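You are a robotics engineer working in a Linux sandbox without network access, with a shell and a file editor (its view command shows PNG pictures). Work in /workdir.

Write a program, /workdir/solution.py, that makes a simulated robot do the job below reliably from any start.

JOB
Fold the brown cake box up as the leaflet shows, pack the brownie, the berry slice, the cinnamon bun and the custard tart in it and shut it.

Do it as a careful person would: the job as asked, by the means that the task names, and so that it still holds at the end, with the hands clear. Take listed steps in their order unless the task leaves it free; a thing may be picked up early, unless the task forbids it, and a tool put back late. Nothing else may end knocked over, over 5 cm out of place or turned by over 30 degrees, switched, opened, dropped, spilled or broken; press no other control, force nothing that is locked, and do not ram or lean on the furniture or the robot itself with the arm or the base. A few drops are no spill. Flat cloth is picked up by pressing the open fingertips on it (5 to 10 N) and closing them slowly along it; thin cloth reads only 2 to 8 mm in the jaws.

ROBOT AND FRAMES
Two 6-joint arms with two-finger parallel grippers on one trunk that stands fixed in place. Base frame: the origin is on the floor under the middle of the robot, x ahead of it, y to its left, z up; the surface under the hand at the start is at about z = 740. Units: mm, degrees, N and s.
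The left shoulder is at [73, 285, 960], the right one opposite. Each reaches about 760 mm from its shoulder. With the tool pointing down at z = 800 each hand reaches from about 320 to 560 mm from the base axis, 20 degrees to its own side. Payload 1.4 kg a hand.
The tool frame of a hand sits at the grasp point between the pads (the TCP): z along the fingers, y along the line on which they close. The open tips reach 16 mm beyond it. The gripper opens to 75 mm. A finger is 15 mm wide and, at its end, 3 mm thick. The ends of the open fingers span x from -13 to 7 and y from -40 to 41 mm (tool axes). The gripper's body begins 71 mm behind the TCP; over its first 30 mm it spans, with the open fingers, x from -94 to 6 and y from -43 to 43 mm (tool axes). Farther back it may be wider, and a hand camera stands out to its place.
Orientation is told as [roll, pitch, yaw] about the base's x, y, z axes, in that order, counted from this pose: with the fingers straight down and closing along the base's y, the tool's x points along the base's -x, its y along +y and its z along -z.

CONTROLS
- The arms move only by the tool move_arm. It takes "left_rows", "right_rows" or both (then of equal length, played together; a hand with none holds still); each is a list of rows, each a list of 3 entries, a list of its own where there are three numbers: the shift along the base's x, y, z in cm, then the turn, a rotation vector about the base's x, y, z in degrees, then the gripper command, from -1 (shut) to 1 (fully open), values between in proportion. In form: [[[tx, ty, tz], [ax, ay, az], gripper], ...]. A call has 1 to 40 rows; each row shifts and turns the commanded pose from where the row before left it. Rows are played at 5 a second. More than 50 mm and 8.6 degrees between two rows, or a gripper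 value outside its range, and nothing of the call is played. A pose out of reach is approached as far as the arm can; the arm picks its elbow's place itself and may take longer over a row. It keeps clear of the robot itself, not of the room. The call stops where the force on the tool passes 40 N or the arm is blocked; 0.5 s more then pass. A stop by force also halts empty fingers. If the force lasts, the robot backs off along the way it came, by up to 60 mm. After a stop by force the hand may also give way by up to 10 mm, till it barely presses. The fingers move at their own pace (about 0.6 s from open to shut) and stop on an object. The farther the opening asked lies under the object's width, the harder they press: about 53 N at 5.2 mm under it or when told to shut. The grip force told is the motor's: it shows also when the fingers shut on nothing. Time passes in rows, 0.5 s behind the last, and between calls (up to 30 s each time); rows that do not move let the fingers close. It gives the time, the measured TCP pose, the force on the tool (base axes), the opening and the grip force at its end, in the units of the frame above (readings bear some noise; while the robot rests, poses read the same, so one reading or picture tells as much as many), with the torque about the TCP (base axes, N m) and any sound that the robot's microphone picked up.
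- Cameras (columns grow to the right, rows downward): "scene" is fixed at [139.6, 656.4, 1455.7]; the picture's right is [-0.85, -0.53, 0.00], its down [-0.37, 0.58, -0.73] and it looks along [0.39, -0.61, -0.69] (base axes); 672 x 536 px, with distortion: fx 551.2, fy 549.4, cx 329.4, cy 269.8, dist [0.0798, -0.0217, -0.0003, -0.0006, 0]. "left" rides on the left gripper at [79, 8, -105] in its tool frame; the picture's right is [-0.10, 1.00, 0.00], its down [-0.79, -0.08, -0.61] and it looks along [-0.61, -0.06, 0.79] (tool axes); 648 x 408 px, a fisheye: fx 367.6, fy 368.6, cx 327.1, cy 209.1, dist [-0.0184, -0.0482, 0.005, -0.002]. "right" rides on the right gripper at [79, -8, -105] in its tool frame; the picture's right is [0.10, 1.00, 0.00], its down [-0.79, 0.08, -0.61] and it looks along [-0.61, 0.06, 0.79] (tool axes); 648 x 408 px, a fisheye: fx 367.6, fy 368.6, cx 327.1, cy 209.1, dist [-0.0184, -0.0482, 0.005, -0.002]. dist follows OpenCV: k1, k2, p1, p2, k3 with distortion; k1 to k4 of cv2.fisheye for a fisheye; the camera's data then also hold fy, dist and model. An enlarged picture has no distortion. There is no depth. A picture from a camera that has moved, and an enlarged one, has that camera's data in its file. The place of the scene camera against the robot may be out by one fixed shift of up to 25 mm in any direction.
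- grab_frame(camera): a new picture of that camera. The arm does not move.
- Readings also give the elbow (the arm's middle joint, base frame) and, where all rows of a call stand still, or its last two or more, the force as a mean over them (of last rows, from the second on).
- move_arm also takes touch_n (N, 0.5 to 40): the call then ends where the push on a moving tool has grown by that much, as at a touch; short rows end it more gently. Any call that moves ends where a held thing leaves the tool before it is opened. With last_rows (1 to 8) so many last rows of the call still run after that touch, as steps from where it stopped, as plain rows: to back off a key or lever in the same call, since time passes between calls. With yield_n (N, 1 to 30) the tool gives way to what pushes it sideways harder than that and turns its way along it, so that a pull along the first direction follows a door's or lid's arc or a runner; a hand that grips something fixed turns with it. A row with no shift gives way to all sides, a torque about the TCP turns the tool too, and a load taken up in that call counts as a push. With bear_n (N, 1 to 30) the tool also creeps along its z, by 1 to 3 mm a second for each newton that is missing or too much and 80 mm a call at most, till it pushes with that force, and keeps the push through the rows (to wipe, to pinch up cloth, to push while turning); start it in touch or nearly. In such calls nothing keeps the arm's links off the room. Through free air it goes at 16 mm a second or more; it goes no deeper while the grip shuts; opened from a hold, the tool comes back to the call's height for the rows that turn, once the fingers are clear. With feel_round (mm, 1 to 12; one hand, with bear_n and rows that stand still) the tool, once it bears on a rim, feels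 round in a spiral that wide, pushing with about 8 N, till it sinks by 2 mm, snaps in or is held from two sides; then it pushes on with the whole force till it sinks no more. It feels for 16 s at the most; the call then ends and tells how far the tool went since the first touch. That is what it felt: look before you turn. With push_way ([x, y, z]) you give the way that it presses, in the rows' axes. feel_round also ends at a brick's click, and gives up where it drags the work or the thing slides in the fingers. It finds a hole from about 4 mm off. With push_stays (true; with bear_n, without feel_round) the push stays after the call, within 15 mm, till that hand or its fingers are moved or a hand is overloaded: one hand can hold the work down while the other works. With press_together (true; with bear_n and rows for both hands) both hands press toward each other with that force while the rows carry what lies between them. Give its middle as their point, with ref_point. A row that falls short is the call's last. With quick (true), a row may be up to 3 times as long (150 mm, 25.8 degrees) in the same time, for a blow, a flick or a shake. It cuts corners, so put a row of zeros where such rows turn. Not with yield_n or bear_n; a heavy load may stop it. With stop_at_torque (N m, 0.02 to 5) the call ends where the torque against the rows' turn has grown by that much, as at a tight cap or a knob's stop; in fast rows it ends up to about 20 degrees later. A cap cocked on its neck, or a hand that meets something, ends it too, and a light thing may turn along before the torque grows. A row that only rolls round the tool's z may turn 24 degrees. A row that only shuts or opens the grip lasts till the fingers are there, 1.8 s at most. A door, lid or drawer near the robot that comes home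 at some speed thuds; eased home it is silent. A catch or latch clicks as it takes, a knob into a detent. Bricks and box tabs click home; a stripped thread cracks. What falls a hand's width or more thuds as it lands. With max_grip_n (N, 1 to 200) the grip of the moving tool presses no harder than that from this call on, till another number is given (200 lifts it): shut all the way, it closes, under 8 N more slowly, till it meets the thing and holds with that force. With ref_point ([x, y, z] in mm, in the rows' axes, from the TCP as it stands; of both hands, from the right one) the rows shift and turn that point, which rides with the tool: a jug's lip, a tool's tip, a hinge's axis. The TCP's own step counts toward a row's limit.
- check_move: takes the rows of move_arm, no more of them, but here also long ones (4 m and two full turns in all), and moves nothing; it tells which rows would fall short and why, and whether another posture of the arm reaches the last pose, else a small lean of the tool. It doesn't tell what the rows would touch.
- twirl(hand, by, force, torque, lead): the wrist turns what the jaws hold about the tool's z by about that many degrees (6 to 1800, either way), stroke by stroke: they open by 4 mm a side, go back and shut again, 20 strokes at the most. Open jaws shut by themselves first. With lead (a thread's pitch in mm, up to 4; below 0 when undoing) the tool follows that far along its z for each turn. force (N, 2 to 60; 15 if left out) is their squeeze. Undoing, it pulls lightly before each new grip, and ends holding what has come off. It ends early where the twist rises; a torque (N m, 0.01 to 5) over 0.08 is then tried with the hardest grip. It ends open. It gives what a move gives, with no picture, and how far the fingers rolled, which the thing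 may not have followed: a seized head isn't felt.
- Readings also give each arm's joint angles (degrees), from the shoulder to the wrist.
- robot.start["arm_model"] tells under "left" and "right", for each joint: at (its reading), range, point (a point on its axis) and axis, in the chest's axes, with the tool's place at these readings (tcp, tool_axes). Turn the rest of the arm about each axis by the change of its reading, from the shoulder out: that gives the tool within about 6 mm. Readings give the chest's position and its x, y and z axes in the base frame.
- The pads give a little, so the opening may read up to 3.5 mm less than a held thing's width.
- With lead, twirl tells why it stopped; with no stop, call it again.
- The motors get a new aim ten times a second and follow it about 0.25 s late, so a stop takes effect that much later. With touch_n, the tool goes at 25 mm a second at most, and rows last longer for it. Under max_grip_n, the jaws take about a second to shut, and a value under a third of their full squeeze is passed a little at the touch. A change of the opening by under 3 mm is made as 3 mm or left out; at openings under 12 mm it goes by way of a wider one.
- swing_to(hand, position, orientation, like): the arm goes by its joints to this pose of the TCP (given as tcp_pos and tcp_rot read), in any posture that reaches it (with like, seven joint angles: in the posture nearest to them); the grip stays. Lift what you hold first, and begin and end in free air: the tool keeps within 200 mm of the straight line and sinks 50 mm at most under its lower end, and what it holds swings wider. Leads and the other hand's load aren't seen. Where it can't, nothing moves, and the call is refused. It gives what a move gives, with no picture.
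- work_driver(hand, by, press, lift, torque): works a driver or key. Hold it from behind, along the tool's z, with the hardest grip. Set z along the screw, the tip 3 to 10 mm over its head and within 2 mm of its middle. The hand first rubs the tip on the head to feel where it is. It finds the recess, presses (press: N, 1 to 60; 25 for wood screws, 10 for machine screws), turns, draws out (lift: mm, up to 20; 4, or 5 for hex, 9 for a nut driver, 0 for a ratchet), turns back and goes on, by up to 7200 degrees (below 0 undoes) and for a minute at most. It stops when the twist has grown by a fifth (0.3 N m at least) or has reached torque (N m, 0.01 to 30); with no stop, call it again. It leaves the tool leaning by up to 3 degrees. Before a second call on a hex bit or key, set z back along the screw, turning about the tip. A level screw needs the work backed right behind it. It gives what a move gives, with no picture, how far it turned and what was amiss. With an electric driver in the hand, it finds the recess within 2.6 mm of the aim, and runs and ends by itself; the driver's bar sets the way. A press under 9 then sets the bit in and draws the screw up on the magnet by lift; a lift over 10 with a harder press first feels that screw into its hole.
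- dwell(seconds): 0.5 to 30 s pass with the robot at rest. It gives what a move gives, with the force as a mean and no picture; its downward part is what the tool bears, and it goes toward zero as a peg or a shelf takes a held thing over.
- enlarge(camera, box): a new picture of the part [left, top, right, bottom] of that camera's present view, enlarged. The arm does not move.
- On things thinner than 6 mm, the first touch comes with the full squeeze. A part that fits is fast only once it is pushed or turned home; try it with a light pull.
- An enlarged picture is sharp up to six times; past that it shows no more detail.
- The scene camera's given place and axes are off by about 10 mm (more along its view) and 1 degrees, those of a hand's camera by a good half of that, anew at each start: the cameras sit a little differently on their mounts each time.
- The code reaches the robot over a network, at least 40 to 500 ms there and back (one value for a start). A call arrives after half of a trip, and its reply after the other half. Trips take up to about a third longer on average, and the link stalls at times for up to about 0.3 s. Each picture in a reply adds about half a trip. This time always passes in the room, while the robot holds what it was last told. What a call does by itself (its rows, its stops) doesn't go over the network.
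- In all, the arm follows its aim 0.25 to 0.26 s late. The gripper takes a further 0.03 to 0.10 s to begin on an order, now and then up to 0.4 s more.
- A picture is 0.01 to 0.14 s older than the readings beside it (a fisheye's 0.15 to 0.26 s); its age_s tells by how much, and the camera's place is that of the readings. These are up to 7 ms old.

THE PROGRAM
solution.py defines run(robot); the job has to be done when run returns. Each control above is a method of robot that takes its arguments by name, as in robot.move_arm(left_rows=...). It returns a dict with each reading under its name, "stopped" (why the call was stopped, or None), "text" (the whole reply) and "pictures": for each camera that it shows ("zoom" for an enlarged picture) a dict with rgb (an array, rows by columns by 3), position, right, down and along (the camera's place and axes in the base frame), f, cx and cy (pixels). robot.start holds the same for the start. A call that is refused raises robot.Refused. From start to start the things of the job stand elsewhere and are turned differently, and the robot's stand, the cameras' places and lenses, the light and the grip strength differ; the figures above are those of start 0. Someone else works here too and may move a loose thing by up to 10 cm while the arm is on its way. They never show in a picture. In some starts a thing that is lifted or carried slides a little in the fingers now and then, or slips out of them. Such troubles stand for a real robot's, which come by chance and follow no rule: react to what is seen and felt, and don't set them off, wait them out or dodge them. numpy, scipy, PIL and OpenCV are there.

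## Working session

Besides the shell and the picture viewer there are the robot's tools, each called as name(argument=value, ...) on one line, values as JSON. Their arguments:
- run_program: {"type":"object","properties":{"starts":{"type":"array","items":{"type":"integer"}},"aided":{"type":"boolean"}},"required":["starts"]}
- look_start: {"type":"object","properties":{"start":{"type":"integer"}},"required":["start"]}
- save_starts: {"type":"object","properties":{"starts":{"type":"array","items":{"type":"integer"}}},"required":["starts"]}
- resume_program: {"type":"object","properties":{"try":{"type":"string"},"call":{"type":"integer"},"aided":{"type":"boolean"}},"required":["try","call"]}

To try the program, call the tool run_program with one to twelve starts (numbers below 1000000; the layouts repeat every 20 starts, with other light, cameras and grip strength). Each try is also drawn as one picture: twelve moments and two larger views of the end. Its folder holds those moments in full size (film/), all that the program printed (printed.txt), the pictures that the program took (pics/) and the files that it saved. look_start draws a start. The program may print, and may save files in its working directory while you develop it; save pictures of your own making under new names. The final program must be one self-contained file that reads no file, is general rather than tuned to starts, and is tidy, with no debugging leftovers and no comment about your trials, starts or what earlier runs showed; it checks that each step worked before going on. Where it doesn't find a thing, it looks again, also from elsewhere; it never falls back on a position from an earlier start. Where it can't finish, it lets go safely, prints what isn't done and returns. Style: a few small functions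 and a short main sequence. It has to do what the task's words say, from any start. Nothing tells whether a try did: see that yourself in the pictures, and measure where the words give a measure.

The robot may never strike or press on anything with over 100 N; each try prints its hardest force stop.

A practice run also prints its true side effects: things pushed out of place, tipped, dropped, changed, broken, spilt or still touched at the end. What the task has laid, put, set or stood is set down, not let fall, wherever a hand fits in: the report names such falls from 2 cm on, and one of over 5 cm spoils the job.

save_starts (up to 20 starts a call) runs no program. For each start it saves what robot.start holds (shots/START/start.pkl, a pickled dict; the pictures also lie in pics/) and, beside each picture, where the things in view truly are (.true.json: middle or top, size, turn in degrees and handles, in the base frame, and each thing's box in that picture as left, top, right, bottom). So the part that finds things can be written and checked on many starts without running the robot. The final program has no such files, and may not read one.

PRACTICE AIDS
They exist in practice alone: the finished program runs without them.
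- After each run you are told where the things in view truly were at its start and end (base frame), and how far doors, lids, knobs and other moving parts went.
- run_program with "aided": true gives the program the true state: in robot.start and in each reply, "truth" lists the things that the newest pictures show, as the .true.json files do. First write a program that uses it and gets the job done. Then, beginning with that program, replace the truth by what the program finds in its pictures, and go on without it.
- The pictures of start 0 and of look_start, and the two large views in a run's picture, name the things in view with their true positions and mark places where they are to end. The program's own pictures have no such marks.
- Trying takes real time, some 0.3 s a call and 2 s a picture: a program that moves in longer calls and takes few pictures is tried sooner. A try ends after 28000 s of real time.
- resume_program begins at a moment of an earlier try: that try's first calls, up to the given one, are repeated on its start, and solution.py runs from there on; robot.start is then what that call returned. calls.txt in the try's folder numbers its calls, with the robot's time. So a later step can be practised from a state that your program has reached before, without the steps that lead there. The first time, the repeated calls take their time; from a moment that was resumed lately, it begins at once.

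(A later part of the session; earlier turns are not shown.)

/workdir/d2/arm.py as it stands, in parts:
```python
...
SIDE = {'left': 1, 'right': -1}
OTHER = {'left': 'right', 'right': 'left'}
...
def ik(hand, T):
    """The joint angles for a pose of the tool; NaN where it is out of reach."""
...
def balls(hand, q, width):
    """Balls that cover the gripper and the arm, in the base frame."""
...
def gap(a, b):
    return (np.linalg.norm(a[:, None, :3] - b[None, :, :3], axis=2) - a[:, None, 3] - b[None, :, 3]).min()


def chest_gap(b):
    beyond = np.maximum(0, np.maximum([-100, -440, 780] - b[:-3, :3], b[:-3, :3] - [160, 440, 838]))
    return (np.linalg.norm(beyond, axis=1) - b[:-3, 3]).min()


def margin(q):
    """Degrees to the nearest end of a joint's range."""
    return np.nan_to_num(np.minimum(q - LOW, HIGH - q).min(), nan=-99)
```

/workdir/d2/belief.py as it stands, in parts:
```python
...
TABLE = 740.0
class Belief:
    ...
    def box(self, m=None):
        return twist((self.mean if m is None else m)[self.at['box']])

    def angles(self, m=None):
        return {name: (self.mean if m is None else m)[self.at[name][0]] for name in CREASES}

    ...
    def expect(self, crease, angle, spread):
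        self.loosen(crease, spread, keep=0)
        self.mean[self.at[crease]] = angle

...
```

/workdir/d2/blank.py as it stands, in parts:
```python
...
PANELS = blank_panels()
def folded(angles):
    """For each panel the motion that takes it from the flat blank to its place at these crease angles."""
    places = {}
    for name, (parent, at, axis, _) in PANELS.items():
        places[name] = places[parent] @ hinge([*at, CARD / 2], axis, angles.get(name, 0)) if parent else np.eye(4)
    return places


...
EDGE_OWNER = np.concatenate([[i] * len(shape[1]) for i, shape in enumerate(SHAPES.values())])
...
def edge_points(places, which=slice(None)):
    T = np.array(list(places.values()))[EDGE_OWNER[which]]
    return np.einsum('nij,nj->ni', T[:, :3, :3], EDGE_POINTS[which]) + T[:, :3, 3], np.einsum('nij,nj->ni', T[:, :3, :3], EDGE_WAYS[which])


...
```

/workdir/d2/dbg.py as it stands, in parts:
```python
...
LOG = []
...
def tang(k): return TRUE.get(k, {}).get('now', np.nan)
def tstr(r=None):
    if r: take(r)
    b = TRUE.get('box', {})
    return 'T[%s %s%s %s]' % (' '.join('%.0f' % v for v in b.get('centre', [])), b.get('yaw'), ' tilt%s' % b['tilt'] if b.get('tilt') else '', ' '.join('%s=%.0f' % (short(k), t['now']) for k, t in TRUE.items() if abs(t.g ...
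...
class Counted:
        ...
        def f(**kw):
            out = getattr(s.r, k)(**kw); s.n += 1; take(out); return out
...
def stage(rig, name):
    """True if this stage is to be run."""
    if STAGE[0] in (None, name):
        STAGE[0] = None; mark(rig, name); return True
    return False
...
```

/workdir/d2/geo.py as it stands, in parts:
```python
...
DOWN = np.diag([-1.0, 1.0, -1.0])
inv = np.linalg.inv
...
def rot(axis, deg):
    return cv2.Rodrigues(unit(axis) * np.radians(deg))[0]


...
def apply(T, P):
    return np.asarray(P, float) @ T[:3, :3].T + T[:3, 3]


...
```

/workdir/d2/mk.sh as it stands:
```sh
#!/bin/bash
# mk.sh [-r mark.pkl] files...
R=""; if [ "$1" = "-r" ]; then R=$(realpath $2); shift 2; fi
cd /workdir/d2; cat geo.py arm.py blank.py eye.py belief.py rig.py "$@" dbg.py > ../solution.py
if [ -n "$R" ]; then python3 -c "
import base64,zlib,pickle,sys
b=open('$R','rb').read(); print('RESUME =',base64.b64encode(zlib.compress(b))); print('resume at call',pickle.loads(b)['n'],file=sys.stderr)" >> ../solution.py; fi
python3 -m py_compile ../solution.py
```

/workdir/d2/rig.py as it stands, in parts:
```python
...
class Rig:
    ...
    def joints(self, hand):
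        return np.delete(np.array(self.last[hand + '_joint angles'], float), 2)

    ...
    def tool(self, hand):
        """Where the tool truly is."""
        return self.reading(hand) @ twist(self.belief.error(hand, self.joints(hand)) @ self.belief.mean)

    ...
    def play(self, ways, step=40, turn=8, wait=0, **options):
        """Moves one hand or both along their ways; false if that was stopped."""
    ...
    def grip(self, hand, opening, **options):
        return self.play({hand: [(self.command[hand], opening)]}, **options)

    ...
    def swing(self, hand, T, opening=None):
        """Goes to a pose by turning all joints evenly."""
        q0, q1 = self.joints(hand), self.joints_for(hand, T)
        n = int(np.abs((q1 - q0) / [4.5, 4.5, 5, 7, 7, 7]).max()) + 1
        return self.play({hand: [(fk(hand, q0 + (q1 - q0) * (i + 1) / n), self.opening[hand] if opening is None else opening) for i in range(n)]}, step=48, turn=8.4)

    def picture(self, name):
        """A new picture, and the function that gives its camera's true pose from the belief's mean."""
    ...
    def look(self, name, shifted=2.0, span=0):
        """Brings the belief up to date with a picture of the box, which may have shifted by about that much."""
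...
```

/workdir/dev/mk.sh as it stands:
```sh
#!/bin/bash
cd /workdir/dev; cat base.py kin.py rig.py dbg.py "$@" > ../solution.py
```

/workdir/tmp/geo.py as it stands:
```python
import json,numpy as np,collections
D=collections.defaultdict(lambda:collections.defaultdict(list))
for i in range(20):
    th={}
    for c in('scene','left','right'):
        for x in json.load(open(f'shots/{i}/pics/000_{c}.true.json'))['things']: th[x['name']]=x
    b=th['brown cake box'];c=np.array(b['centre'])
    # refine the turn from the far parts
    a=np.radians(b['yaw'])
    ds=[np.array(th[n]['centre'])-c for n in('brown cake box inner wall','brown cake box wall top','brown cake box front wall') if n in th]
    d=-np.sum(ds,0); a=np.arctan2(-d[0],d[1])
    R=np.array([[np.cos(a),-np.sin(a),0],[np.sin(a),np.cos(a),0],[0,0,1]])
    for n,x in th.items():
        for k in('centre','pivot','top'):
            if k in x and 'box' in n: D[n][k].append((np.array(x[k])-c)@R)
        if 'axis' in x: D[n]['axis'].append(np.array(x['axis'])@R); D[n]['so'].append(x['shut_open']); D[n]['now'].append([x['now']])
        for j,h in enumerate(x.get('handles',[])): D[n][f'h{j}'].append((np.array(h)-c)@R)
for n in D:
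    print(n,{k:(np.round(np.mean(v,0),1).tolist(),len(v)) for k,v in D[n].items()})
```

run_program(starts=[21], aided=true)

```text
start 21: the program ran to its end; ended at 49 s after 27 calls; force stops 0; side effects: none; picture: runs/026_start21/film.png
truly, at the start (base frame, mm): brown cake box middle [342.0, 42.0, 741.0], turned 4.0 degrees; brownie middle [450.0, -200.0, 759.0], turned 31.0 degrees; brown cake box inside top [342.0, 44.0, 743.0], turned 4.0 degrees; berry slice middle [529.0, -158.0, 759.0], turned 25.0 degrees; cinnamon bun middle [495.0, -283.0, 761.0], turned 48.0 degrees; custard tart middle [572.0, -240.0, 759.0], turned 28.0 degrees; brown cake box left side middle [230.0, 34.0, 741.0], turned to -0.0 degrees (shut 90.0, open 0.0); brown cake box left front ear middle [239.0, -83.0, 741.0], turned to -0.0 degrees (shut 90.0, open 0.0); brown cake box left back ear middle [222.0, 151.0, 741.0], turned to 0.0 degrees (shut 90.0, open 0.0); brown cake box front wall middle [351.0, -75.0, 741.0], turned to -0.0 degrees (shut 90.0, open 0.0); brown cake box back wall middle [334.0, 159.0, 741.0], turned to -0.0 degrees (shut 90.0, open 0.0); brown cake box inner wall middle [355.0, -132.0, 741.0], turned to 0.0 degrees (shut 90.0, open 0.0); brown cake box wall top middle [353.0, -104.0, 741.0], turned to -0.0 degrees (shut 90.0, open 0.0); brown cake box right side middle [454.0, 50.0, 741.0], turned to 0.0 degrees (shut 90.0, open 0.0); serving slate middle [512.0, -220.0, 744.0], turned 28.0 degrees; brown cake box right front ear middle [463.0, -67.0, 741.0], turned to -0.0 degrees (shut 90.0, open 0.0)
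truly, at the end (base frame, mm): brown cake box middle [349.0, 46.0, 742.0], turned 4.0 degrees; brownie middle [450.0, -200.0, 759.0], turned 31.0 degrees; brown cake box inside top [349.0, 48.0, 743.0], turned 4.0 degrees; berry slice middle [529.0, -158.0, 759.0], turned 25.0 degrees; cinnamon bun middle [495.0, -283.0, 761.0], turned 48.0 degrees; custard tart middle [572.0, -240.0, 759.0], turned 28.0 degrees; brown cake box right side middle [461.0, 53.0, 746.0], turned to 9.5 degrees (shut 90.0, open 0.0); brown cake box right back ear middle [453.0, 170.0, 746.0], turned to 0.0 degrees (shut 90.0, open 0.0); brown cake box back wall middle [342.0, 163.0, 741.0], turned to -0.0 degrees (shut 90.0, open 0.0); brown cake box right front ear middle [468.0, -64.0, 746.0], turned to 0.0 degrees (shut 90.0, open 0.0); brown cake box front wall middle [357.0, -71.0, 742.0], turned to 0.0 degrees (shut 90.0, open 0.0); brown cake box right lid wing middle [436.0, 285.0, 742.0], turned to 0.0 degrees (shut 90.0, open 0.0); brown cake box wall top middle [359.0, -100.0, 742.0], turned to 0.0 degrees (shut 90.0, open 0.0); brown cake box lid middle [335.0, 275.0, 741.0], turned to 0.0 degrees (shut 90.0, open 0.0); brown cake box left side middle [237.0, 39.0, 742.0], turned to 0.0 degrees (shut 90.0, open 0.0); brown cake box left back ear middle [230.0, 155.0, 742.0], turned to 0.0 degrees (shut 90.0, open 0.0)
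truly, parts that move: brown cake box left side turns from 90 (shut) to 0 (open) degrees: -0 at the start, -0 to -0 on the way, 0 at the end; brown cake box left front ear turns from 90 (shut) to 0 (open) degrees: -0 at the start, -0 to -0 on the way, -0 at the end; brown cake box left back ear turns from 90 (shut) to 0 (open) degrees: 0 at the start, 0 to 0 on the way, 0 at the end; brown cake box front wall turns from 90 (shut) to 0 (open) degrees: -0 at the start, -0 to -0 on the way, 0 at the end; brown cake box back wall turns from 90 (shut) to 0 (open) degrees: -0 at the start, -0 to -0 on the way, -0 at the end; brown cake box inner wall turns from 90 (shut) to 0 (open) degrees: 0 at the start, 0 to 0 on the way, 0 at the end; brown cake box wall top turns from 90 (shut) to 0 (open) degrees: -0 at the start, -0 to -0 on the way, 0 at the end; brown cake box right side turns from 90 (shut) to 0 (open) degrees: 0 at the start, 0 to 26.4 on the way, 9.5 at the end
mount left [-2.8  3.6 -0.  -0.3 -0.   0.4] 0.93
L25 g8 p16 x-10: in -4.0,1.4 out 49.5,-1.1 w53.5/8 | 3.0(0.2,53.5) 6.1(2.9,53.3) 9.2(5.5,53.3) 12.0(8.1,53.1) 0.0(7.4,39.1)
L25 g12 p20 x-10: in -4.8,1.0 out 51.1,-1.5 w55.9/9 | 2.9(0.1,55.9) 5.9(2.7,55.9) 9.4(5.7,55.6) 12.9(8.5,55.2) 16.4(11.3,55.0) 20.3(14.5,54.8) 26.4(19.4,54.4) 9.5(16.9,35.7)
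stays 9.5
```

```bash
cd /workdir; cat tmp/t5.py; cat d2/off.py; python3 tmp/t5.py; python3 -c "
from PIL import Image; print(Image.open('tmp/a.png').size)"
```

```text
import os; os.environ['MODS']='geo arm blank'
exec(open('d2/off.py').read())
ims=[]
xs=np.arange(860,60,-2.6); ys=np.arange(740,-480,-2.6)
G=np.stack(np.meshgrid(xs,ys,indexing='ij'),-1); G=np.concatenate([G,np.full(G.shape[:2]+(1,),740)],-1)
for i in range(20):
    s,th=start(i); pic=s['pictures']['scene']
    P=apply(inv(camera_pose(pic)),G); uv=project(pic,P)
    im=sample(pic['rgb'],uv); im[(uv<0).any(-1)|(uv[...,0]>671)|(uv[...,1]>535)]=0
    im=np.ascontiguousarray(im)
    px=lambda p:(int((740-p[1])/2.6),int((860-p[0])/2.6))
    for x in range(200,900,100): cv2.line(im,px((x,740)),px((x,700)),(255,255,0),1)
    cv2.line(im,px((400,740)),px((400,-480)),(255,255,0),1); cv2.line(im,px((60,0)),px((860,0)),(255,255,0),1)
    b=th['']; B=pose(b['centre'],rot(Z,b['yaw']))
    for n,p in PANELS.items():
        cv2.polylines(im,[np.array([px(apply(B,[*q,0])) for q in p[3]])],True,(255,0,0),1)
    b=th.get('serving slate')
    if b:
        B=pose(b['centre'],rot(Z,b['yaw'])); cv2.polylines(im,[np.array([px(apply(B,[u*85,v*95,0])) for u,v in((1,1),(1,-1),(-1,-1),(-1,1))])],True,(0,255,0),1)
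    cv2.putText(im,str(i),(5,20),0,.7,(255,255,255),2); ims.append(im)
sheet(ims,4,'tmp/a.png')
import json,pickle,os,sys,time
_d='/workdir/d2'
for _f in os.environ.get('MODS','geo').split(): exec(open(f'{_d}/{_f}.py').read())
np.set_printoptions(precision=2,suppress=True,linewidth=170)
def load(f):
    p=json.load(open(f.replace('.png','.json')))
    p={k:(np.array(v,float) if isinstance(v,list) else v) for k,v in p.items()}
    p['rgb']=cv2.imread(f)[:,:,::-1].copy(); return p
def save(f,rgb): cv2.imwrite(f,np.ascontiguousarray(rgb[:,:,::-1]))
def start(i):
    s=pickle.load(open(f'/workdir/shots/{i}/start.pkl','rb')); th={}
    for c in('scene','left','right'):
        for x in json.load(open(f'/workdir/shots/{i}/pics/000_{c}.true.json'))['things']: th[x['name'].replace('brown cake box','').strip()]=x
    return s,th
def sheet(ims,cols,f,scale=1):
    ims=[cv2.resize(i,None,fx=scale,fy=scale,interpolation=cv2.INTER_AREA) if scale!=1 else i for i in ims]
    h=max(i.shape[0] for i in ims);w=max(i.shape[1] for i in ims)
    W=np.full((h*((len(ims)+cols-1)//cols),w*cols,3),255,np.uint8)
    for k,i in enumerate(ims): W[k//cols*h:k//cols*h+i.shape[0],k%cols*w:k%cols*w+i.shape[1]]=i if i.ndim==3 else i[...,None]
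    save(f,W)
def dots(im,uv,col=(0,255,255),r=1):
    for p in uv:
        if np.all(np.abs(p)<5000): cv2.circle(im,tuple((p*8).astype(int).tolist()),int(r*8),col,-1,cv2.LINE_AA,3)
    return im
def tool_of(r,h): return pose(r[h+'_tcp_pos'],Rotation.from_euler('xyz',r[h+'_tcp_rot'],degrees=True).as_matrix()@DOWN)
(1880, 1540)
```

View /workdir/tmp/a.png

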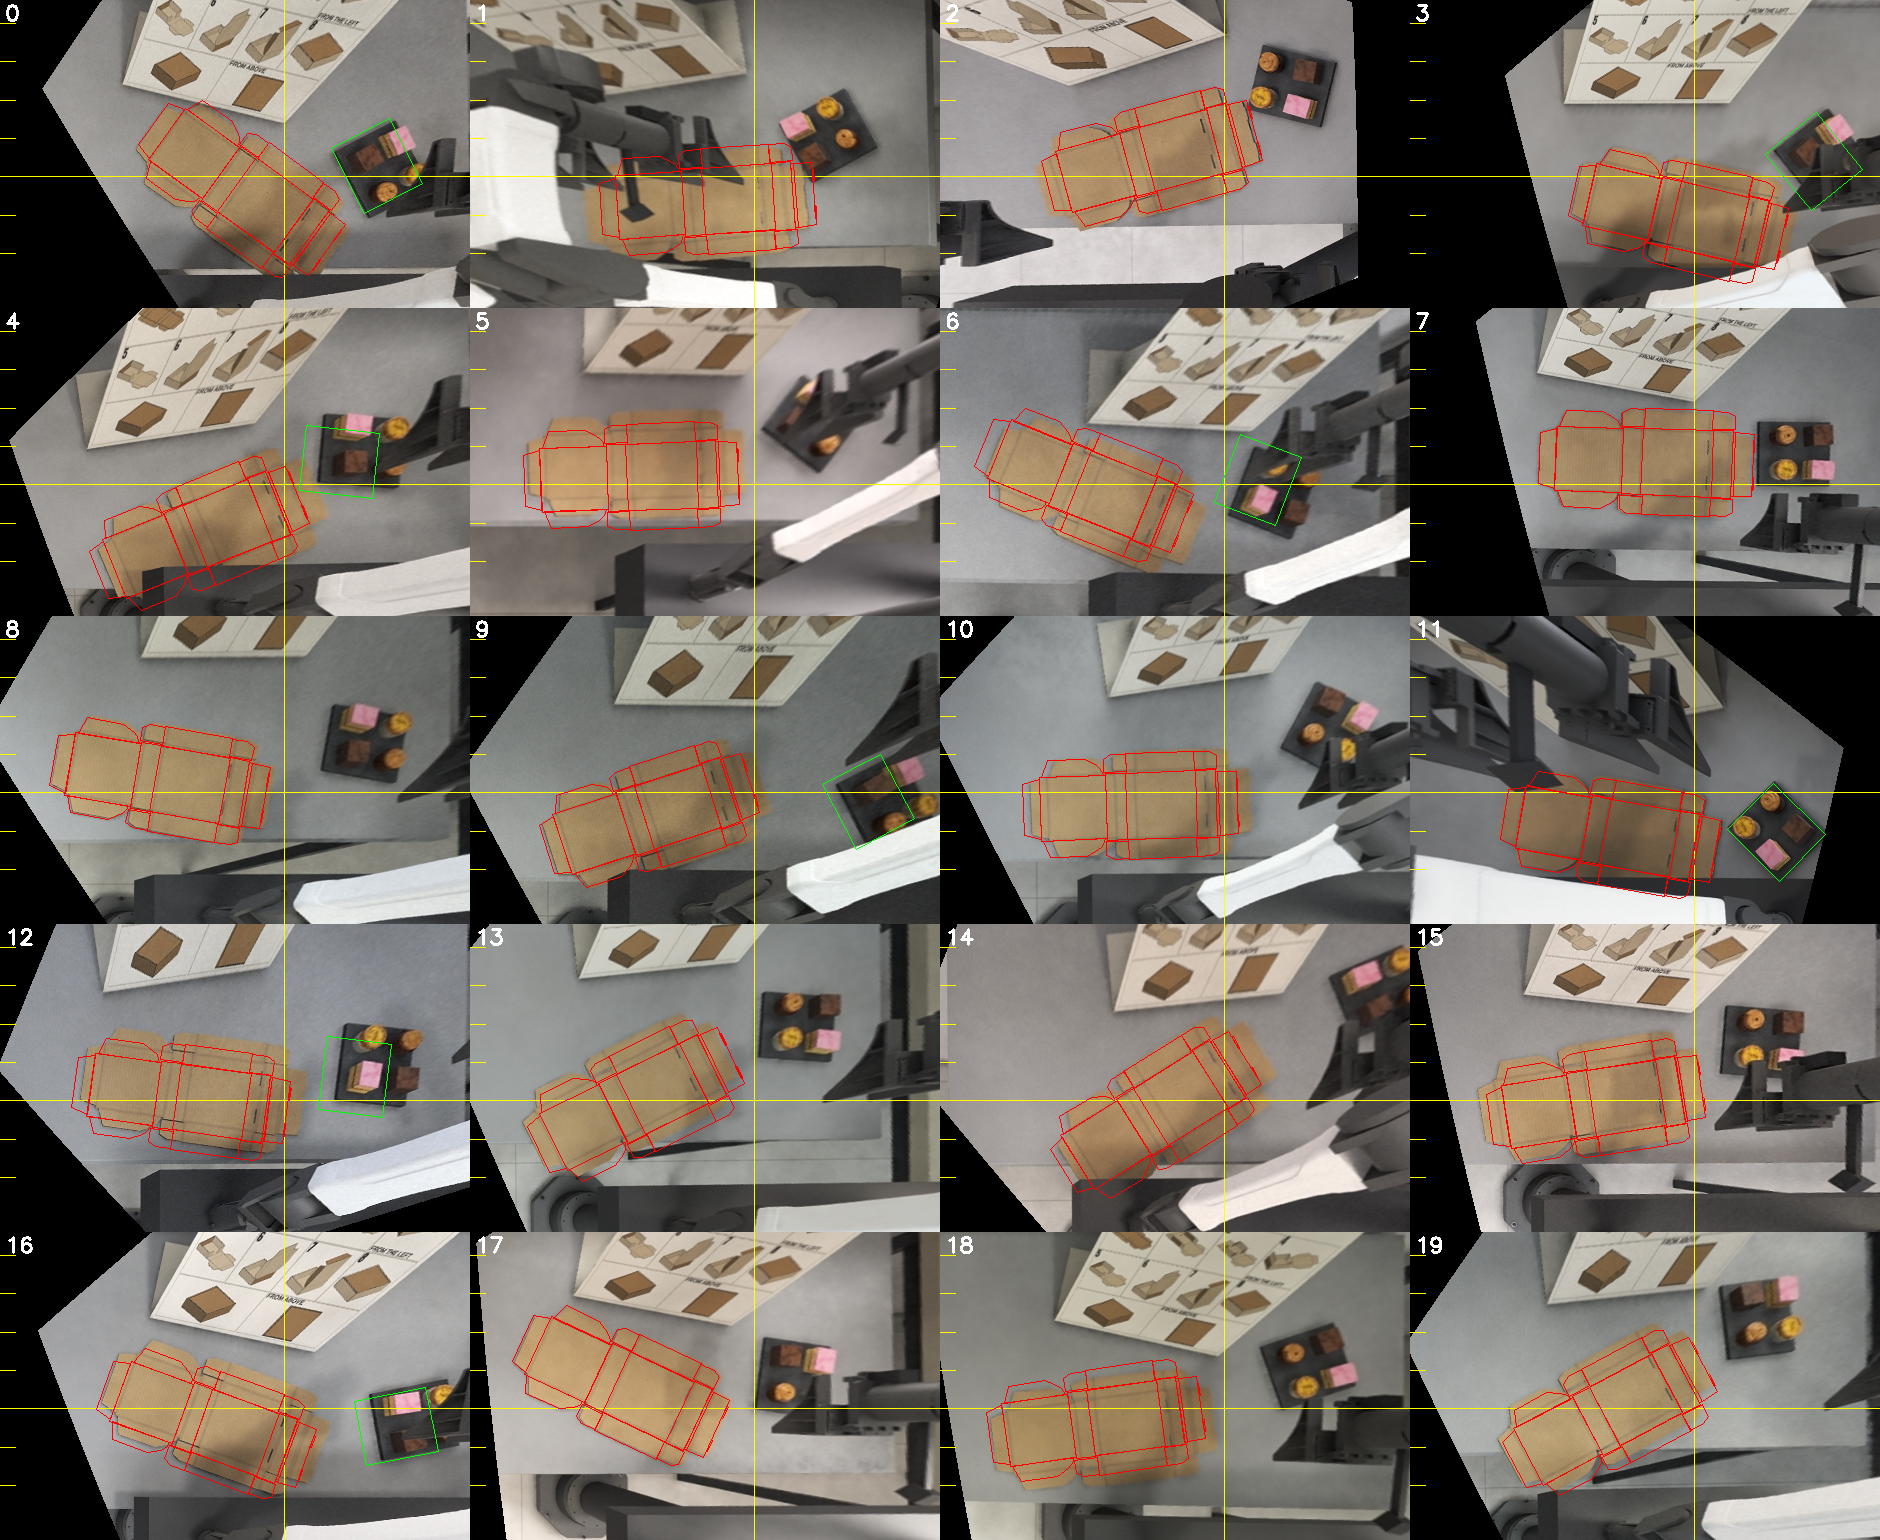

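```bash
cd /workdir
cp d2/lib.py d2/lib_old.py
cat > d2/lib.py <<'EOF'


# ---------------------------------------------------------------- a hand at work

class Stance:
    """A hand's way of working in a frame that rides with the box: its fingers close along the frame's x, its camera
    lies toward c * y, and it leans toward the camera. Pad 1 is the one at larger x, pad -1 the other, 0 their middle."""

    def __init__(self, rig, hand, local, c, lean):
        self.rig, self.hand, self.local, self.c, self.lean = rig, hand, local, c, lean

    def frame(self):
        return self.rig.belief.box() @ self.local

    def corner(self, pad, width):
        return np.array([np.interp(self.lean, [-5, 5], [-5, 6.5]), self.c * pad * width / 2, 16])

    def pose(self, point, pad=0, width=0, tilt=0):
        """The tool's pose with that pad's tip at the point, the hand tilted toward smaller x."""
        R = rot(Y, -tilt) @ rot(X, -self.c * self.lean) @ np.column_stack([self.c * Y, self.c * X, -Z])
        return self.frame() @ pose(np.asarray(point, float) - R @ self.corner(pad, width), R)

    def stop(self, point, pad=0, width=0, tilt=0, force=(0, 0, 0), opening=None):
        aim = self.rig.aim(self.hand, self.pose(point, pad, width, tilt), self.frame()[:3, :3] @ force, self.corner(pad, width))
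        return aim, width if opening is None else opening

    def go(self, *stops, **options):
        return self.rig.play({self.hand: stops}, **options)

    def width(self):
        return self.rig.width(self.hand)

    def tip(self, pad=0):
        return apply(inv(self.frame()) @ self.rig.tool(self.hand), self.corner(pad, self.width()))

    def room(self, keys, things):
        """The least room, in mm, that the arm has at these (point, pad, width, tilt); a degree of a joint counts as 3."""
        rig, least = self.rig, np.inf
        other = balls(OTHER[self.hand], rig.joints(OTHER[self.hand]), 75)
        for key in keys:
            q = ik(self.hand, self.pose(*key))
            if margin(q) < 0:
                return -99 + margin(q)
            b = balls(self.hand, q, key[2])
            high = b[b[:, 3] > 12]
            least = min(least, 3 * margin(q), 2 * (q[2] - 30), chest_gap(b), gap(b, other) - 35, gap(b, things), (high[:, 2] - high[:, 3]).min() - TABLE + 10)
        return least

    def tell(self, what):
        r, h = self.rig.last, self.hand
        print(what, h[0], self.tip(-1), self.tip(1), 'w%.1f/%.0fN' % (r[h + '_width'], r[h + '_gripper_force']), 'F', np.round(-np.array(r[h + '_ft_force']) @ self.frame()[:3, :3]), tstr())


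def crease_frame(name, offset=0):
    """A frame under a flat flap's crease, with x toward its free edge."""
    _, at, axis, _ = PANELS[name]
    return pose(np.array([*at, 0]) + offset * np.abs(axis), np.column_stack([np.cross(Z, axis), -axis, Z]))


def obstacles(rig, but=()):
    """Balls on what stands about, and on the box's raised panels but those named."""
    P = apply(rig.belief.box(), edge_points(folded(rig.belief.angles()))[0])
    keep = (P[:, 2] > TABLE + 9) & ~np.isin(EDGE_OWNER, [list(PANELS).index(name) for name in but])
    return np.vstack([np.c_[P[keep][::2], np.zeros(len(P[keep][::2]))], [[0, 0, 0, 0]]])


def choose(rig, hands, frames, leans, keys, but=()):
    """The stance with most room at these keys."""
    things = obstacles(rig, but)
    stances = [Stance(rig, hand, local, c, lean) for hand in hands for local in frames for c in (-1, 1) for lean in leans]
    best = max(stances, key=lambda s: min(s.room(keys, things), 40) - abs(s.lean - leans[0]) / 10)
    print('stance', best.hand, best.local[:2, 3], best.c, best.lean, 'room %.0f' % best.room(keys, things))
    return best


def arrive(h, key):
    """Swings the hand over to a key, by way of poses high above the box."""
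    rig, T = h.rig, h.pose(*key)
    now = rig.tool(h.hand)
    for P in (now, T):
        try:
            rig.swing(h.hand, pose(Z * max(0, TABLE + 120 - P[2, 3])) @ P, key[2] if P is T else None)
        except Trouble:
            pass
    h.go(h.stop(*key), step=25)


def park(rig, hand):
    h = Stance(rig, hand, inv(rig.belief.box()) @ pose([330, 330 * SIDE[hand], 900]), -1, 0)
    rig.swing(hand, pose(Z * max(0, TABLE + 120 - rig.tool(hand)[2, 3])) @ rig.tool(hand))
    rig.swing(hand, pose([330, 430 * SIDE[hand], 930], DOWN))


def bite(h, name, d, tilt, grip=13, press=22):
    w = 75
    h.go(h.stop([-d, 0, 12], -1, w, -3), h.stop([-d, 0, 3], -1, w, -2.5, (0, 0, -3)), step=15, max_grip_n=200)
    h.go(h.stop([-d, 0, 3], -1, w, -2.5, (0, 0, -press / 2)), h.stop([-d, 0, 3], -1, w, -2.5, (0, 0, -press)), step=8)
    h.rig.grip(h.hand, 0, max_grip_n=grip, wait=6)
    x, w = h.tip(-1)[0], h.width()
    s = 'd%d: in %.0f,%.1f out %.0f,%.1f w%.1f/%.0f a%.0f |' % (d, *h.tip(-1)[::2], *h.tip(1)[::2], w, h.rig.last[h.hand + '_gripper_force'], tang(name))
    for t in (10, 20, 30, 40, 50):
        if t > tilt: break
        h.go(h.stop([x, 0, 3], -1, h.width(), t, (0, 0, -press), 0), turn=3)
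        s += ' %.0f(%.0f,%.0f)' % (tang(name), h.tip(-1)[0], h.width())
        if h.width() < 2: break
    h.go(h.stop([x, 0, 3], -1, h.width(), t, (0, 0, -3), 0), h.stop([x, 0, 3], -1, 40, t - 5, (0, 0, -3)), h.stop([x - 5, 0, 8], -1, 75, 20), h.stop([-d, 0, 60], -1, 75, 0), step=12, max_grip_n=200)
    print(s, 'rest %.0f' % tang(name))


def fold(rig, name, hands, offsets, leans, bites):
    keys = [([-18, 0, 60], -1, 75, 0), ([-18, 0, 3], -1, 75, -3), ([-14, 0, 3], -1, 55, 50), ([-14, 0, 3], -1, 15, 50)]
    h = choose(rig, hands, [crease_frame(name, o) for o in offsets], leans, keys)
    arrive(h, keys[0])
    for d, tilt in bites:
        rig.look(h.hand, shifted=4)
        bite(h, name, d, tilt)
        rig.belief.expect(name, tang(name), 3)
    return h
EOF
cat > d2/e5.py <<'EOF'


def trial(rig):
    global VERBOSE
    VERBOSE = False
    if stage(rig, 'a'):
        rig.look('left', span=250); rig.look('scene', shifted=0)
        park(rig, 'right')
        fold(rig, ('side', 1), ['left'], (0, 40, -40), (25, 15), [(18, 50)] * 3)
        fold(rig, ('side', -1), ['left'], (0, 40, -40), (0, 10, -10), [(18, 50)] * 3)
    if stage(rig, 'b'):
        fold(rig, ('wing', 1), ['left'], (245, 220, 270), (-15, -10), [(20, 50), (25, 50), (30, 50), (46, 20)])
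        fold(rig, 'tuck', ['left'], (0, -30, 30), (15, 0, 25), [(20, 50), (25, 50), (30, 50), (46, 20)])
    if stage(rig, 'c'): pass
EOF
d2/mk.sh lib.py e5.py
```

```text
(no output)
```

run_program(starts=[30], aided=true)

```text
start 30: the program ran to its end; ended at 290 s after 136 calls; force stops 0; side effects: none; picture: runs/027_start30/film.png
truly, at the start (base frame, mm): brown cake box middle [368.0, 164.0, 741.0], turned 2.0 degrees; brownie middle [612.0, -214.0, 759.0], turned -116.0 degrees; brown cake box inside top [368.0, 166.0, 743.0], turned 2.0 degrees; berry slice middle [570.0, -293.0, 759.0], turned -122.0 degrees; cinnamon bun middle [529.0, -170.0, 761.0], turned -99.0 degrees; custard tart middle [488.0, -248.0, 759.0], turned -119.0 degrees; brown cake box front wall middle [372.0, 47.0, 741.0], turned to -0.0 degrees (shut 90.0, open 0.0); brown cake box left front ear middle [260.0, 43.0, 741.0], turned to -0.0 degrees (shut 90.0, open 0.0); brown cake box wall top middle [373.0, 18.0, 741.0], turned to -0.0 degrees (shut 90.0, open 0.0); brown cake box left side middle [256.0, 160.0, 741.0], turned to 0.0 degrees (shut 90.0, open 0.0); brown cake box inner wall middle [374.0, -10.0, 741.0], turned to -0.0 degrees (shut 90.0, open 0.0); brown cake box right front ear middle [484.0, 51.0, 741.0], turned to -0.0 degrees (shut 90.0, open 0.0); brown cake box right side middle [480.0, 168.0, 741.0], turned to 0.0 degrees (shut 90.0, open 0.0); brown cake box back wall middle [364.0, 282.0, 741.0], turned to -0.0 degrees (shut 90.0, open 0.0); brown cake box left back ear middle [252.0, 277.0, 741.0], turned to 0.0 degrees (shut 90.0, open 0.0); brown cake box right back ear middle [476.0, 285.0, 741.0], turned to 0.0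 degrees (shut 90.0, open 0.0)
truly, at the end (base frame, mm): brown cake box middle [373.0, 200.0, 742.0], turned 3.0 degrees; brownie middle [612.0, -214.0, 759.0], turned -116.0 degrees; brown cake box inside top [373.0, 202.0, 743.0], turned 3.0 degrees; berry slice middle [570.0, -293.0, 759.0], turned -122.0 degrees; cinnamon bun middle [529.0, -170.0, 761.0], turned -99.0 degrees; custard tart middle [488.0, -248.0, 759.0], turned -119.0 degrees; brown cake box lid flap middle [356.0, 515.0, 763.0], turned to 90.3 degrees (shut 90.0, open 0.0); brown cake box lid middle [360.0, 429.0, 741.0], turned to 0.0 degrees (shut 90.0, open 0.0); brown cake box left lid wing middle [258.0, 427.0, 742.0], turned to 1.1 degrees (shut 90.0, open 0.0); brown cake box right lid wing middle [462.0, 438.0, 742.0], turned to 2.2 degrees (shut 90.0, open 0.0); brown cake box back wall middle [366.0, 317.0, 742.0], turned to -0.0 degrees (shut 90.0, open 0.0); brown cake box left back ear middle [271.0, 312.0, 765.0], turned to -0.8 degrees (shut 90.0, open 0.0); brown cake box right back ear middle [478.0, 323.0, 742.0], turned to 0.2 degrees (shut 90.0, open 0.0); brown cake box left side middle [277.0, 195.0, 765.0], turned to 68.9 degrees (shut 90.0, open 0.0); brown cake box right side middle [485.0, 206.0, 742.0], turned to 0.1 degrees (shut 90.0, open 0.0); serving slate middle [550.0, -232.0, 744.0], turned -119.0 degrees
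truly, parts that move: brown cake box front wall turns from 90 (shut) to 0 (open) degrees: -0 at the start, -0 to 0.1 on the way, 0 at the end; brown cake box left front ear turns from 90 (shut) to 0 (open) degrees: -0 at the start, -0.8 to -0 on the way, -0.8 at the end; brown cake box wall top turns from 90 (shut) to 0 (open) degrees: -0 at the start, -0 to -0 on the way, -0 at the end; brown cake box left side turns from 90 (shut) to 0 (open) degrees: 0 at the start, 0 to 80.4 on the way, 68.9 at the end; brown cake box inner wall turns from 90 (shut) to 0 (open) degrees: -0 at the start, -0 to -0 on the way, -0 at the end; brown cake box right front ear turns from 90 (shut) to 0 (open) degrees: -0 at the start, -0 to -0 on the way, 0 at the end; brown cake box right side turns from 90 (shut) to 0 (open) degrees: 0 at the start, 0 to 0.2 on the way, 0.1 at the end; brown cake box back wall turns from 90 (shut) to 0 (open) degrees: -0 at the start, -0.1 to -0 on the way, -0 at the end
== mark a call 0 0s T[368 164 741 2.0 ]
mount left [-7.3  4.4  3.2  0.1 -0.  -0.7] 0.94
stance left [86.5 40. ] 1 25 room 29
d18: in -13,0.7 out 52,-2.0 w64.6/10 a0 | 0(-12,46) 0(-12,26) 0(-11,0) rest 0
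d18: in -14,0.5 out 52,-1.9 w66.0/11 a0 | 0(-13,48) 0(-13,25) 0(-13,0) rest 0
d18: in -12,0.7 out 52,-1.7 w64.4/9 a0 | 0(-11,51) 0(-10,21) 0(-11,0) rest 0
stance left [-86.5  40. ] 1 -10 room 26
d18: in -6,1.1 out 59,-0.1 w65.1/11 a-0 | 14(-8,63) 7(-1,51) 7(1,30) 7(2,8) 7(1,0) rest 7
d18: in -6,0.6 out 59,-0.6 w64.2/9 a7 | 20(-8,62) 33(-2,55) 34(3,47) 45(3,46) 54(2,46) rest 23
d18: in -3,0.1 out 56,-1.2 w58.7/8 a23 | 38(-3,53) 48(4,44) 59(3,43) 70(3,42) 80(2,41) rest 70
== mark b call 64 133s T[364 159 742 2.0 ear--=-1 side-=70 ear-+=-1]
stance left [ 82.3 220. ] 1 -10 room 25
d20: in -13,1.9 out 46,-0.3 w58.7/10 a0 | 0(-13,33) 0(-10,0) rest 0
d25: in -21,0.8 out 45,-1.4 w66.5/10 a0 | 0(-18,31) 0(-16,0) rest 0
d30: in -28,1.1 out 42,-1.2 w69.7/12 a0 | 2(-28,56) 2(-26,32) 2(-25,6) 2(-28,0) rest 2
d46: in -1,1.1 out -1,1.1 w0.0/5 a1 | 2(-4,0) rest 2
stance left [-30.  315.8] 1 15 room 27
d20: in -12,2.9 out 49,1.1 w61.2/12 a0 | 17(-14,60) 32(-12,57) 41(-7,48) 18(-4,27) 18(-7,0) rest 18
d25: in -18,2.3 out 45,0.4 w62.8/8 a18 | 36(-18,60) 51(-11,50) 53(-8,38) 64(-11,38) 74(-12,36) rest 72
d30: in -18,2.3 out 34,0.4 w51.5/9 a89 | 138(-18,43) 167(-16,21) 172(-10,4) 172(-12,4) 172(-12,4) rest 99
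d46: in -43,2.1 out 31,0.2 w73.6/8 a99 | 159(-41,55) 165(-41,35) rest 90
== mark c call 136 290s T[373 200 742 3.0 ear--=-1 side-=69 ear-+=-1 wing+=2 wing-=1 tuck=90]
```

```bash
cd /workdir
cat > d2/e6.py <<'EOF'


def shot(rig, h, tag):
    pic, camera = rig.picture(h.hand)
    LOG.append({'tag': tag, 'hand': h.hand, 'pic': {k: v for k, v in pic.items() if k not in ('grey', 'brown')}, 'r': {k: v for k, v in rig.last.items() if k != 'pictures'}, 'cmd': dict(rig.command),
                'mount': dict(rig.mount), 'told': rig.told, 'tool': rig.tool(h.hand), 'box': rig.belief.box(), 'frame': h.frame(), 'corners': [h.corner(-1, h.width()), h.corner(1, h.width())]})


def probe(rig, name, hand, offsets, leans, sweep=False):
    keys = [([-18, 0, 60], -1, 75, 0), ([-18, 0, 3], -1, 75, -3), ([-14, 0, 3], -1, 55, 50), ([-14, 0, 3], -1, 15, 50)]
    h = choose(rig, [hand], [crease_frame(name, o) for o in offsets], leans, keys)
    arrive(h, keys[0]); rig.look(hand, shifted=4)
    h.go(h.stop([-18, 0, 12], -1, 75, 1), step=15); shot(rig, h, 'free')
    h.go(h.stop([-18, 0, 3], -1, 75, 1, (0, 0, -3))); shot(rig, h, 'p3')
    for p in (12, 22):
        h.go(h.stop([-18, 0, 3], -1, 75, 1, (0, 0, -p)), step=8); shot(rig, h, 'p%d' % p)
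    s = ''
    for t in list(range(0, -11, -1)) + list(range(-9, 2)) if sweep else range(0, -10, -1):
        h.go(h.stop([-18, 0, 3], -1, 75, t, (0, 0, -22)))
        s += ' %d:%.1f/%.1f' % (t, h.tip(-1)[2], h.tip(1)[2])
        if t in (-3, -7): shot(rig, h, 't%d' % t)
    print(s)
    h.go(h.stop([-18, 0, 3], -1, 75, 0, (0, 0, -3)), h.stop([-18, 0, 60], -1, 75, 0), step=12)


def trial(rig):
    global VERBOSE
    VERBOSE = False
    rig.look('left', span=250); rig.look('scene', shifted=0)
    park(rig, 'right')
    probe(rig, ('side', 1), 'left', (0, 40, -40), (25, 15), True)
    probe(rig, ('side', -1), 'left', (0, 40, -40), (0, 10, -10))
    probe(rig, ('wing', 1), 'left', (245, 220, 270), (-15, -10))
    probe(rig, 'tuck', 'left', (0, -30, 30), (15, 0, 25))
    park(rig, 'left')
    probe(rig, ('side', -1), 'right', (0, 40, -40), (25, 15))
    probe(rig, 'inner', 'right', (0,), (15, 0, 25))
EOF
d2/mk.sh lib.py e6.py
```

```text
(no output)
```

run_program(starts=[30], aided=true)

```text
start 30: the program ran to its end; ended at 153 s after 170 calls; force stops 0; side effects: none; picture: runs/028_start30/film.png
truly, at the start (base frame, mm): brown cake box middle [368.0, 164.0, 741.0], turned 2.0 degrees; brownie middle [612.0, -214.0, 759.0], turned -116.0 degrees; brown cake box inside top [368.0, 166.0, 743.0], turned 2.0 degrees; berry slice middle [570.0, -293.0, 759.0], turned -122.0 degrees; cinnamon bun middle [529.0, -170.0, 761.0], turned -99.0 degrees; custard tart middle [488.0, -248.0, 759.0], turned -119.0 degrees; brown cake box front wall middle [372.0, 47.0, 741.0], turned to -0.0 degrees (shut 90.0, open 0.0); brown cake box left front ear middle [260.0, 43.0, 741.0], turned to -0.0 degrees (shut 90.0, open 0.0); brown cake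 box wall top middle [373.0, 18.0, 741.0], turned to -0.0 degrees (shut 90.0, open 0.0); brown cake box left side middle [256.0, 160.0, 741.0], turned to 0.0 degrees (shut 90.0, open 0.0); brown cake box inner wall middle [374.0, -10.0, 741.0], turned to -0.0 degrees (shut 90.0, open 0.0); brown cake box right front ear middle [484.0, 51.0, 741.0], turned to -0.0 degrees (shut 90.0, open 0.0); brown cake box right side middle [480.0, 168.0, 741.0], turned to 0.0 degrees (shut 90.0, open 0.0); brown cake box back wall middle [364.0, 282.0, 741.0], turned to -0.0 degrees (shut 90.0, open 0.0); brown cake box left back ear middle [252.0, 277.0, 741.0], turned to 0.0 degrees (shut 90.0, open 0.0); brown cake box right back ear middle [476.0, 285.0, 741.0], turned to 0.0 degrees (shut 90.0, open 0.0)
truly, at the end (base frame, mm): brown cake box middle [368.0, 165.0, 742.0], turned 2.0 degrees; brownie middle [612.0, -214.0, 759.0], turned -116.0 degrees; brown cake box inside top [368.0, 167.0, 743.0], turned 2.0 degrees; berry slice middle [570.0, -293.0, 759.0], turned -122.0 degrees; cinnamon bun middle [529.0, -170.0, 761.0], turned -99.0 degrees; custard tart middle [488.0, -248.0, 759.0], turned -119.0 degrees; brown cake box inner wall middle [375.0, -9.0, 742.0], turned to -0.0 degrees (shut 90.0, open 0.0); brown cake box wall top middle [373.0, 19.0, 742.0], turned to -0.0 degrees (shut 90.0, open 0.0); brown cake box front wall middle [372.0, 48.0, 742.0], turned to 0.0 degrees (shut 90.0, open 0.0); brown cake box right front ear middle [484.0, 52.0, 742.0], turned to 0.0 degrees (shut 90.0, open 0.0); brown cake box lid middle [360.0, 394.0, 741.0], turned to 0.0 degrees (shut 90.0, open 0.0); brown cake box left front ear middle [261.0, 44.0, 742.0], turned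 to 0.0 degrees (shut 90.0, open 0.0); brown cake box lid flap middle [356.0, 502.0, 742.0], turned to 0.0 degrees (shut 90.0, open 0.0); brown cake box left lid wing middle [258.0, 394.0, 742.0], turned to 0.0 degrees (shut 90.0, open 0.0); brown cake box right lid wing middle [462.0, 401.0, 742.0], turned to 0.1 degrees (shut 90.0, open 0.0); brown cake box right side middle [480.0, 169.0, 742.0], turned to 0.0 degrees (shut 90.0, open 0.0)
truly, parts that move: brown cake box front wall turns from 90 (shut) to 0 (open) degrees: -0 at the start, -0 to -0 on the way, 0 at the end; brown cake box left front ear turns from 90 (shut) to 0 (open) degrees: -0 at the start, -0 to -0 on the way, 0 at the end; brown cake box wall top turns from 90 (shut) to 0 (open) degrees: -0 at the start, -0 to -0 on the way, -0 at the end; brown cake box left side turns from 90 (shut) to 0 (open) degrees: 0 at the start, 0 to 0 on the way, 0 at the end; brown cake box inner wall turns from 90 (shut) to 0 (open) degrees: -0 at the start, -0 to -0 on the way, -0 at the end; brown cake box right front ear turns from 90 (shut) to 0 (open) degrees: -0 at the start, -0 to -0 on the way, 0 at the end; brown cake box right side turns from 90 (shut) to 0 (open) degrees: 0 at the start, 0 to 0 on the way, 0 at the end; brown cake box back wall turns from 90 (shut) to 0 (open) degrees: -0 at the start, -0 to -0 on the way, 0 at the end
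mount left [-7.3  4.4  3.2  0.1 -0.  -0.7] 0.94
stance left [86.5 40. ] 1 25 room 29
 0:0.3/0.2 -1:0.3/-1.2 -2:0.3/-2.0 -3:0.8/-2.8 -4:1.9/-2.9 -5:2.7/-3.1 -6:3.5/-3.6 -7:4.4/-4.1 -8:4.7/-5.0 -9:4.9/-6.1 -10:5.6/-6.9 -9:6.0/-5.8 -8:5.8/-4.2 -7:5.2/-4.0 -6:3.8/-3.7 -5:2.9/-3.1 -4:1.9/-2.9 -3:0.8/-2.7 -2:0.3/-2.5 -1:0.3/-1.1 0:0.5/0.3 1:0.4/1.2
stance left [-86.5  40. ] 1 -10 room 26
 0:0.4/2.5 -1:0.3/1.4 -2:0.3/-0.1 -3:0.4/-1.2 -4:0.1/-2.8 -5:0.2/-3.7 -6:0.0/-5.5 -7:1.0/-6.1 -8:0.9/-6.1 -9:1.0/-6.0
stance left [ 82.3 220. ] 1 -10 room 24
 0:1.6/4.0 -1:1.5/2.4 -2:1.3/0.9 -3:1.0/-0.5 -4:1.2/-1.6 -5:1.8/-1.9 -6:2.8/-2.2 -7:3.7/-2.3 -8:4.6/-2.8 -9:5.5/-3.0
stance left [-30.  315.8] 1 15 room 27
 0:2.6/5.0 -1:2.8/4.1 -2:2.3/2.1 -3:2.1/0.8 -4:2.3/0.5 -5:2.9/-0.1 -6:3.6/-0.5 -7:4.1/-0.9 -8:4.5/-1.9 -9:4.1/-3.8
stance right [-86.5 -40. ] -1 15 room -134
  ! 116 ['right hand out of reach, approached as far as the arm can: row 22 (row 22: joint 6 at its end (1 is at the shoulder); short by 26.0 mm and 4.0 degrees)']
mount right [-1.8 -4.5 -5.5 -0.1  0.  -0.3] 0.93
  ! 125 ['right hand out of reach, approached as far as the arm can: row 1 (row 1: joint 6 at its end (1 is at the shoulder); short by 3.0 mm and 1.0 degrees)']
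 0:3.8/18.4 -1:3.6/17.6 -2:3.6/17.6 -3:3.6/17.0 -4:3.7/15.8 -5:3.1/14.3 -6:3.1/14.2 -7:3.3/13.4 -8:2.9/12.2 -9:2.9/11.1
stance right [   0.  -149.5] 1 0 room -115
  ! 134 ['right hand out of reach, approached as far as the arm can: row 3 (row 3: joint 4 at its end (1 is at the shoulder); short by 30.0 mm and 5.0 degrees)']
  ! 135 ['right hand out of reach, approached as far as the arm can: row 1 (row 1: joint 4 at its end (1 is at the shoulder); short by 20.0 mm and 5.0 degrees)']
 0:20.9/-0.5 -1:20.3/-0.3 -2:19.2/-0.6 -3:18.5/-0.7 -4:17.8/-0.8 -5:16.4/-1.1 -6:16.0/-1.1 -7:15.3/-1.1 -8:14.2/-1.3 -9:13.2/-1.6
```

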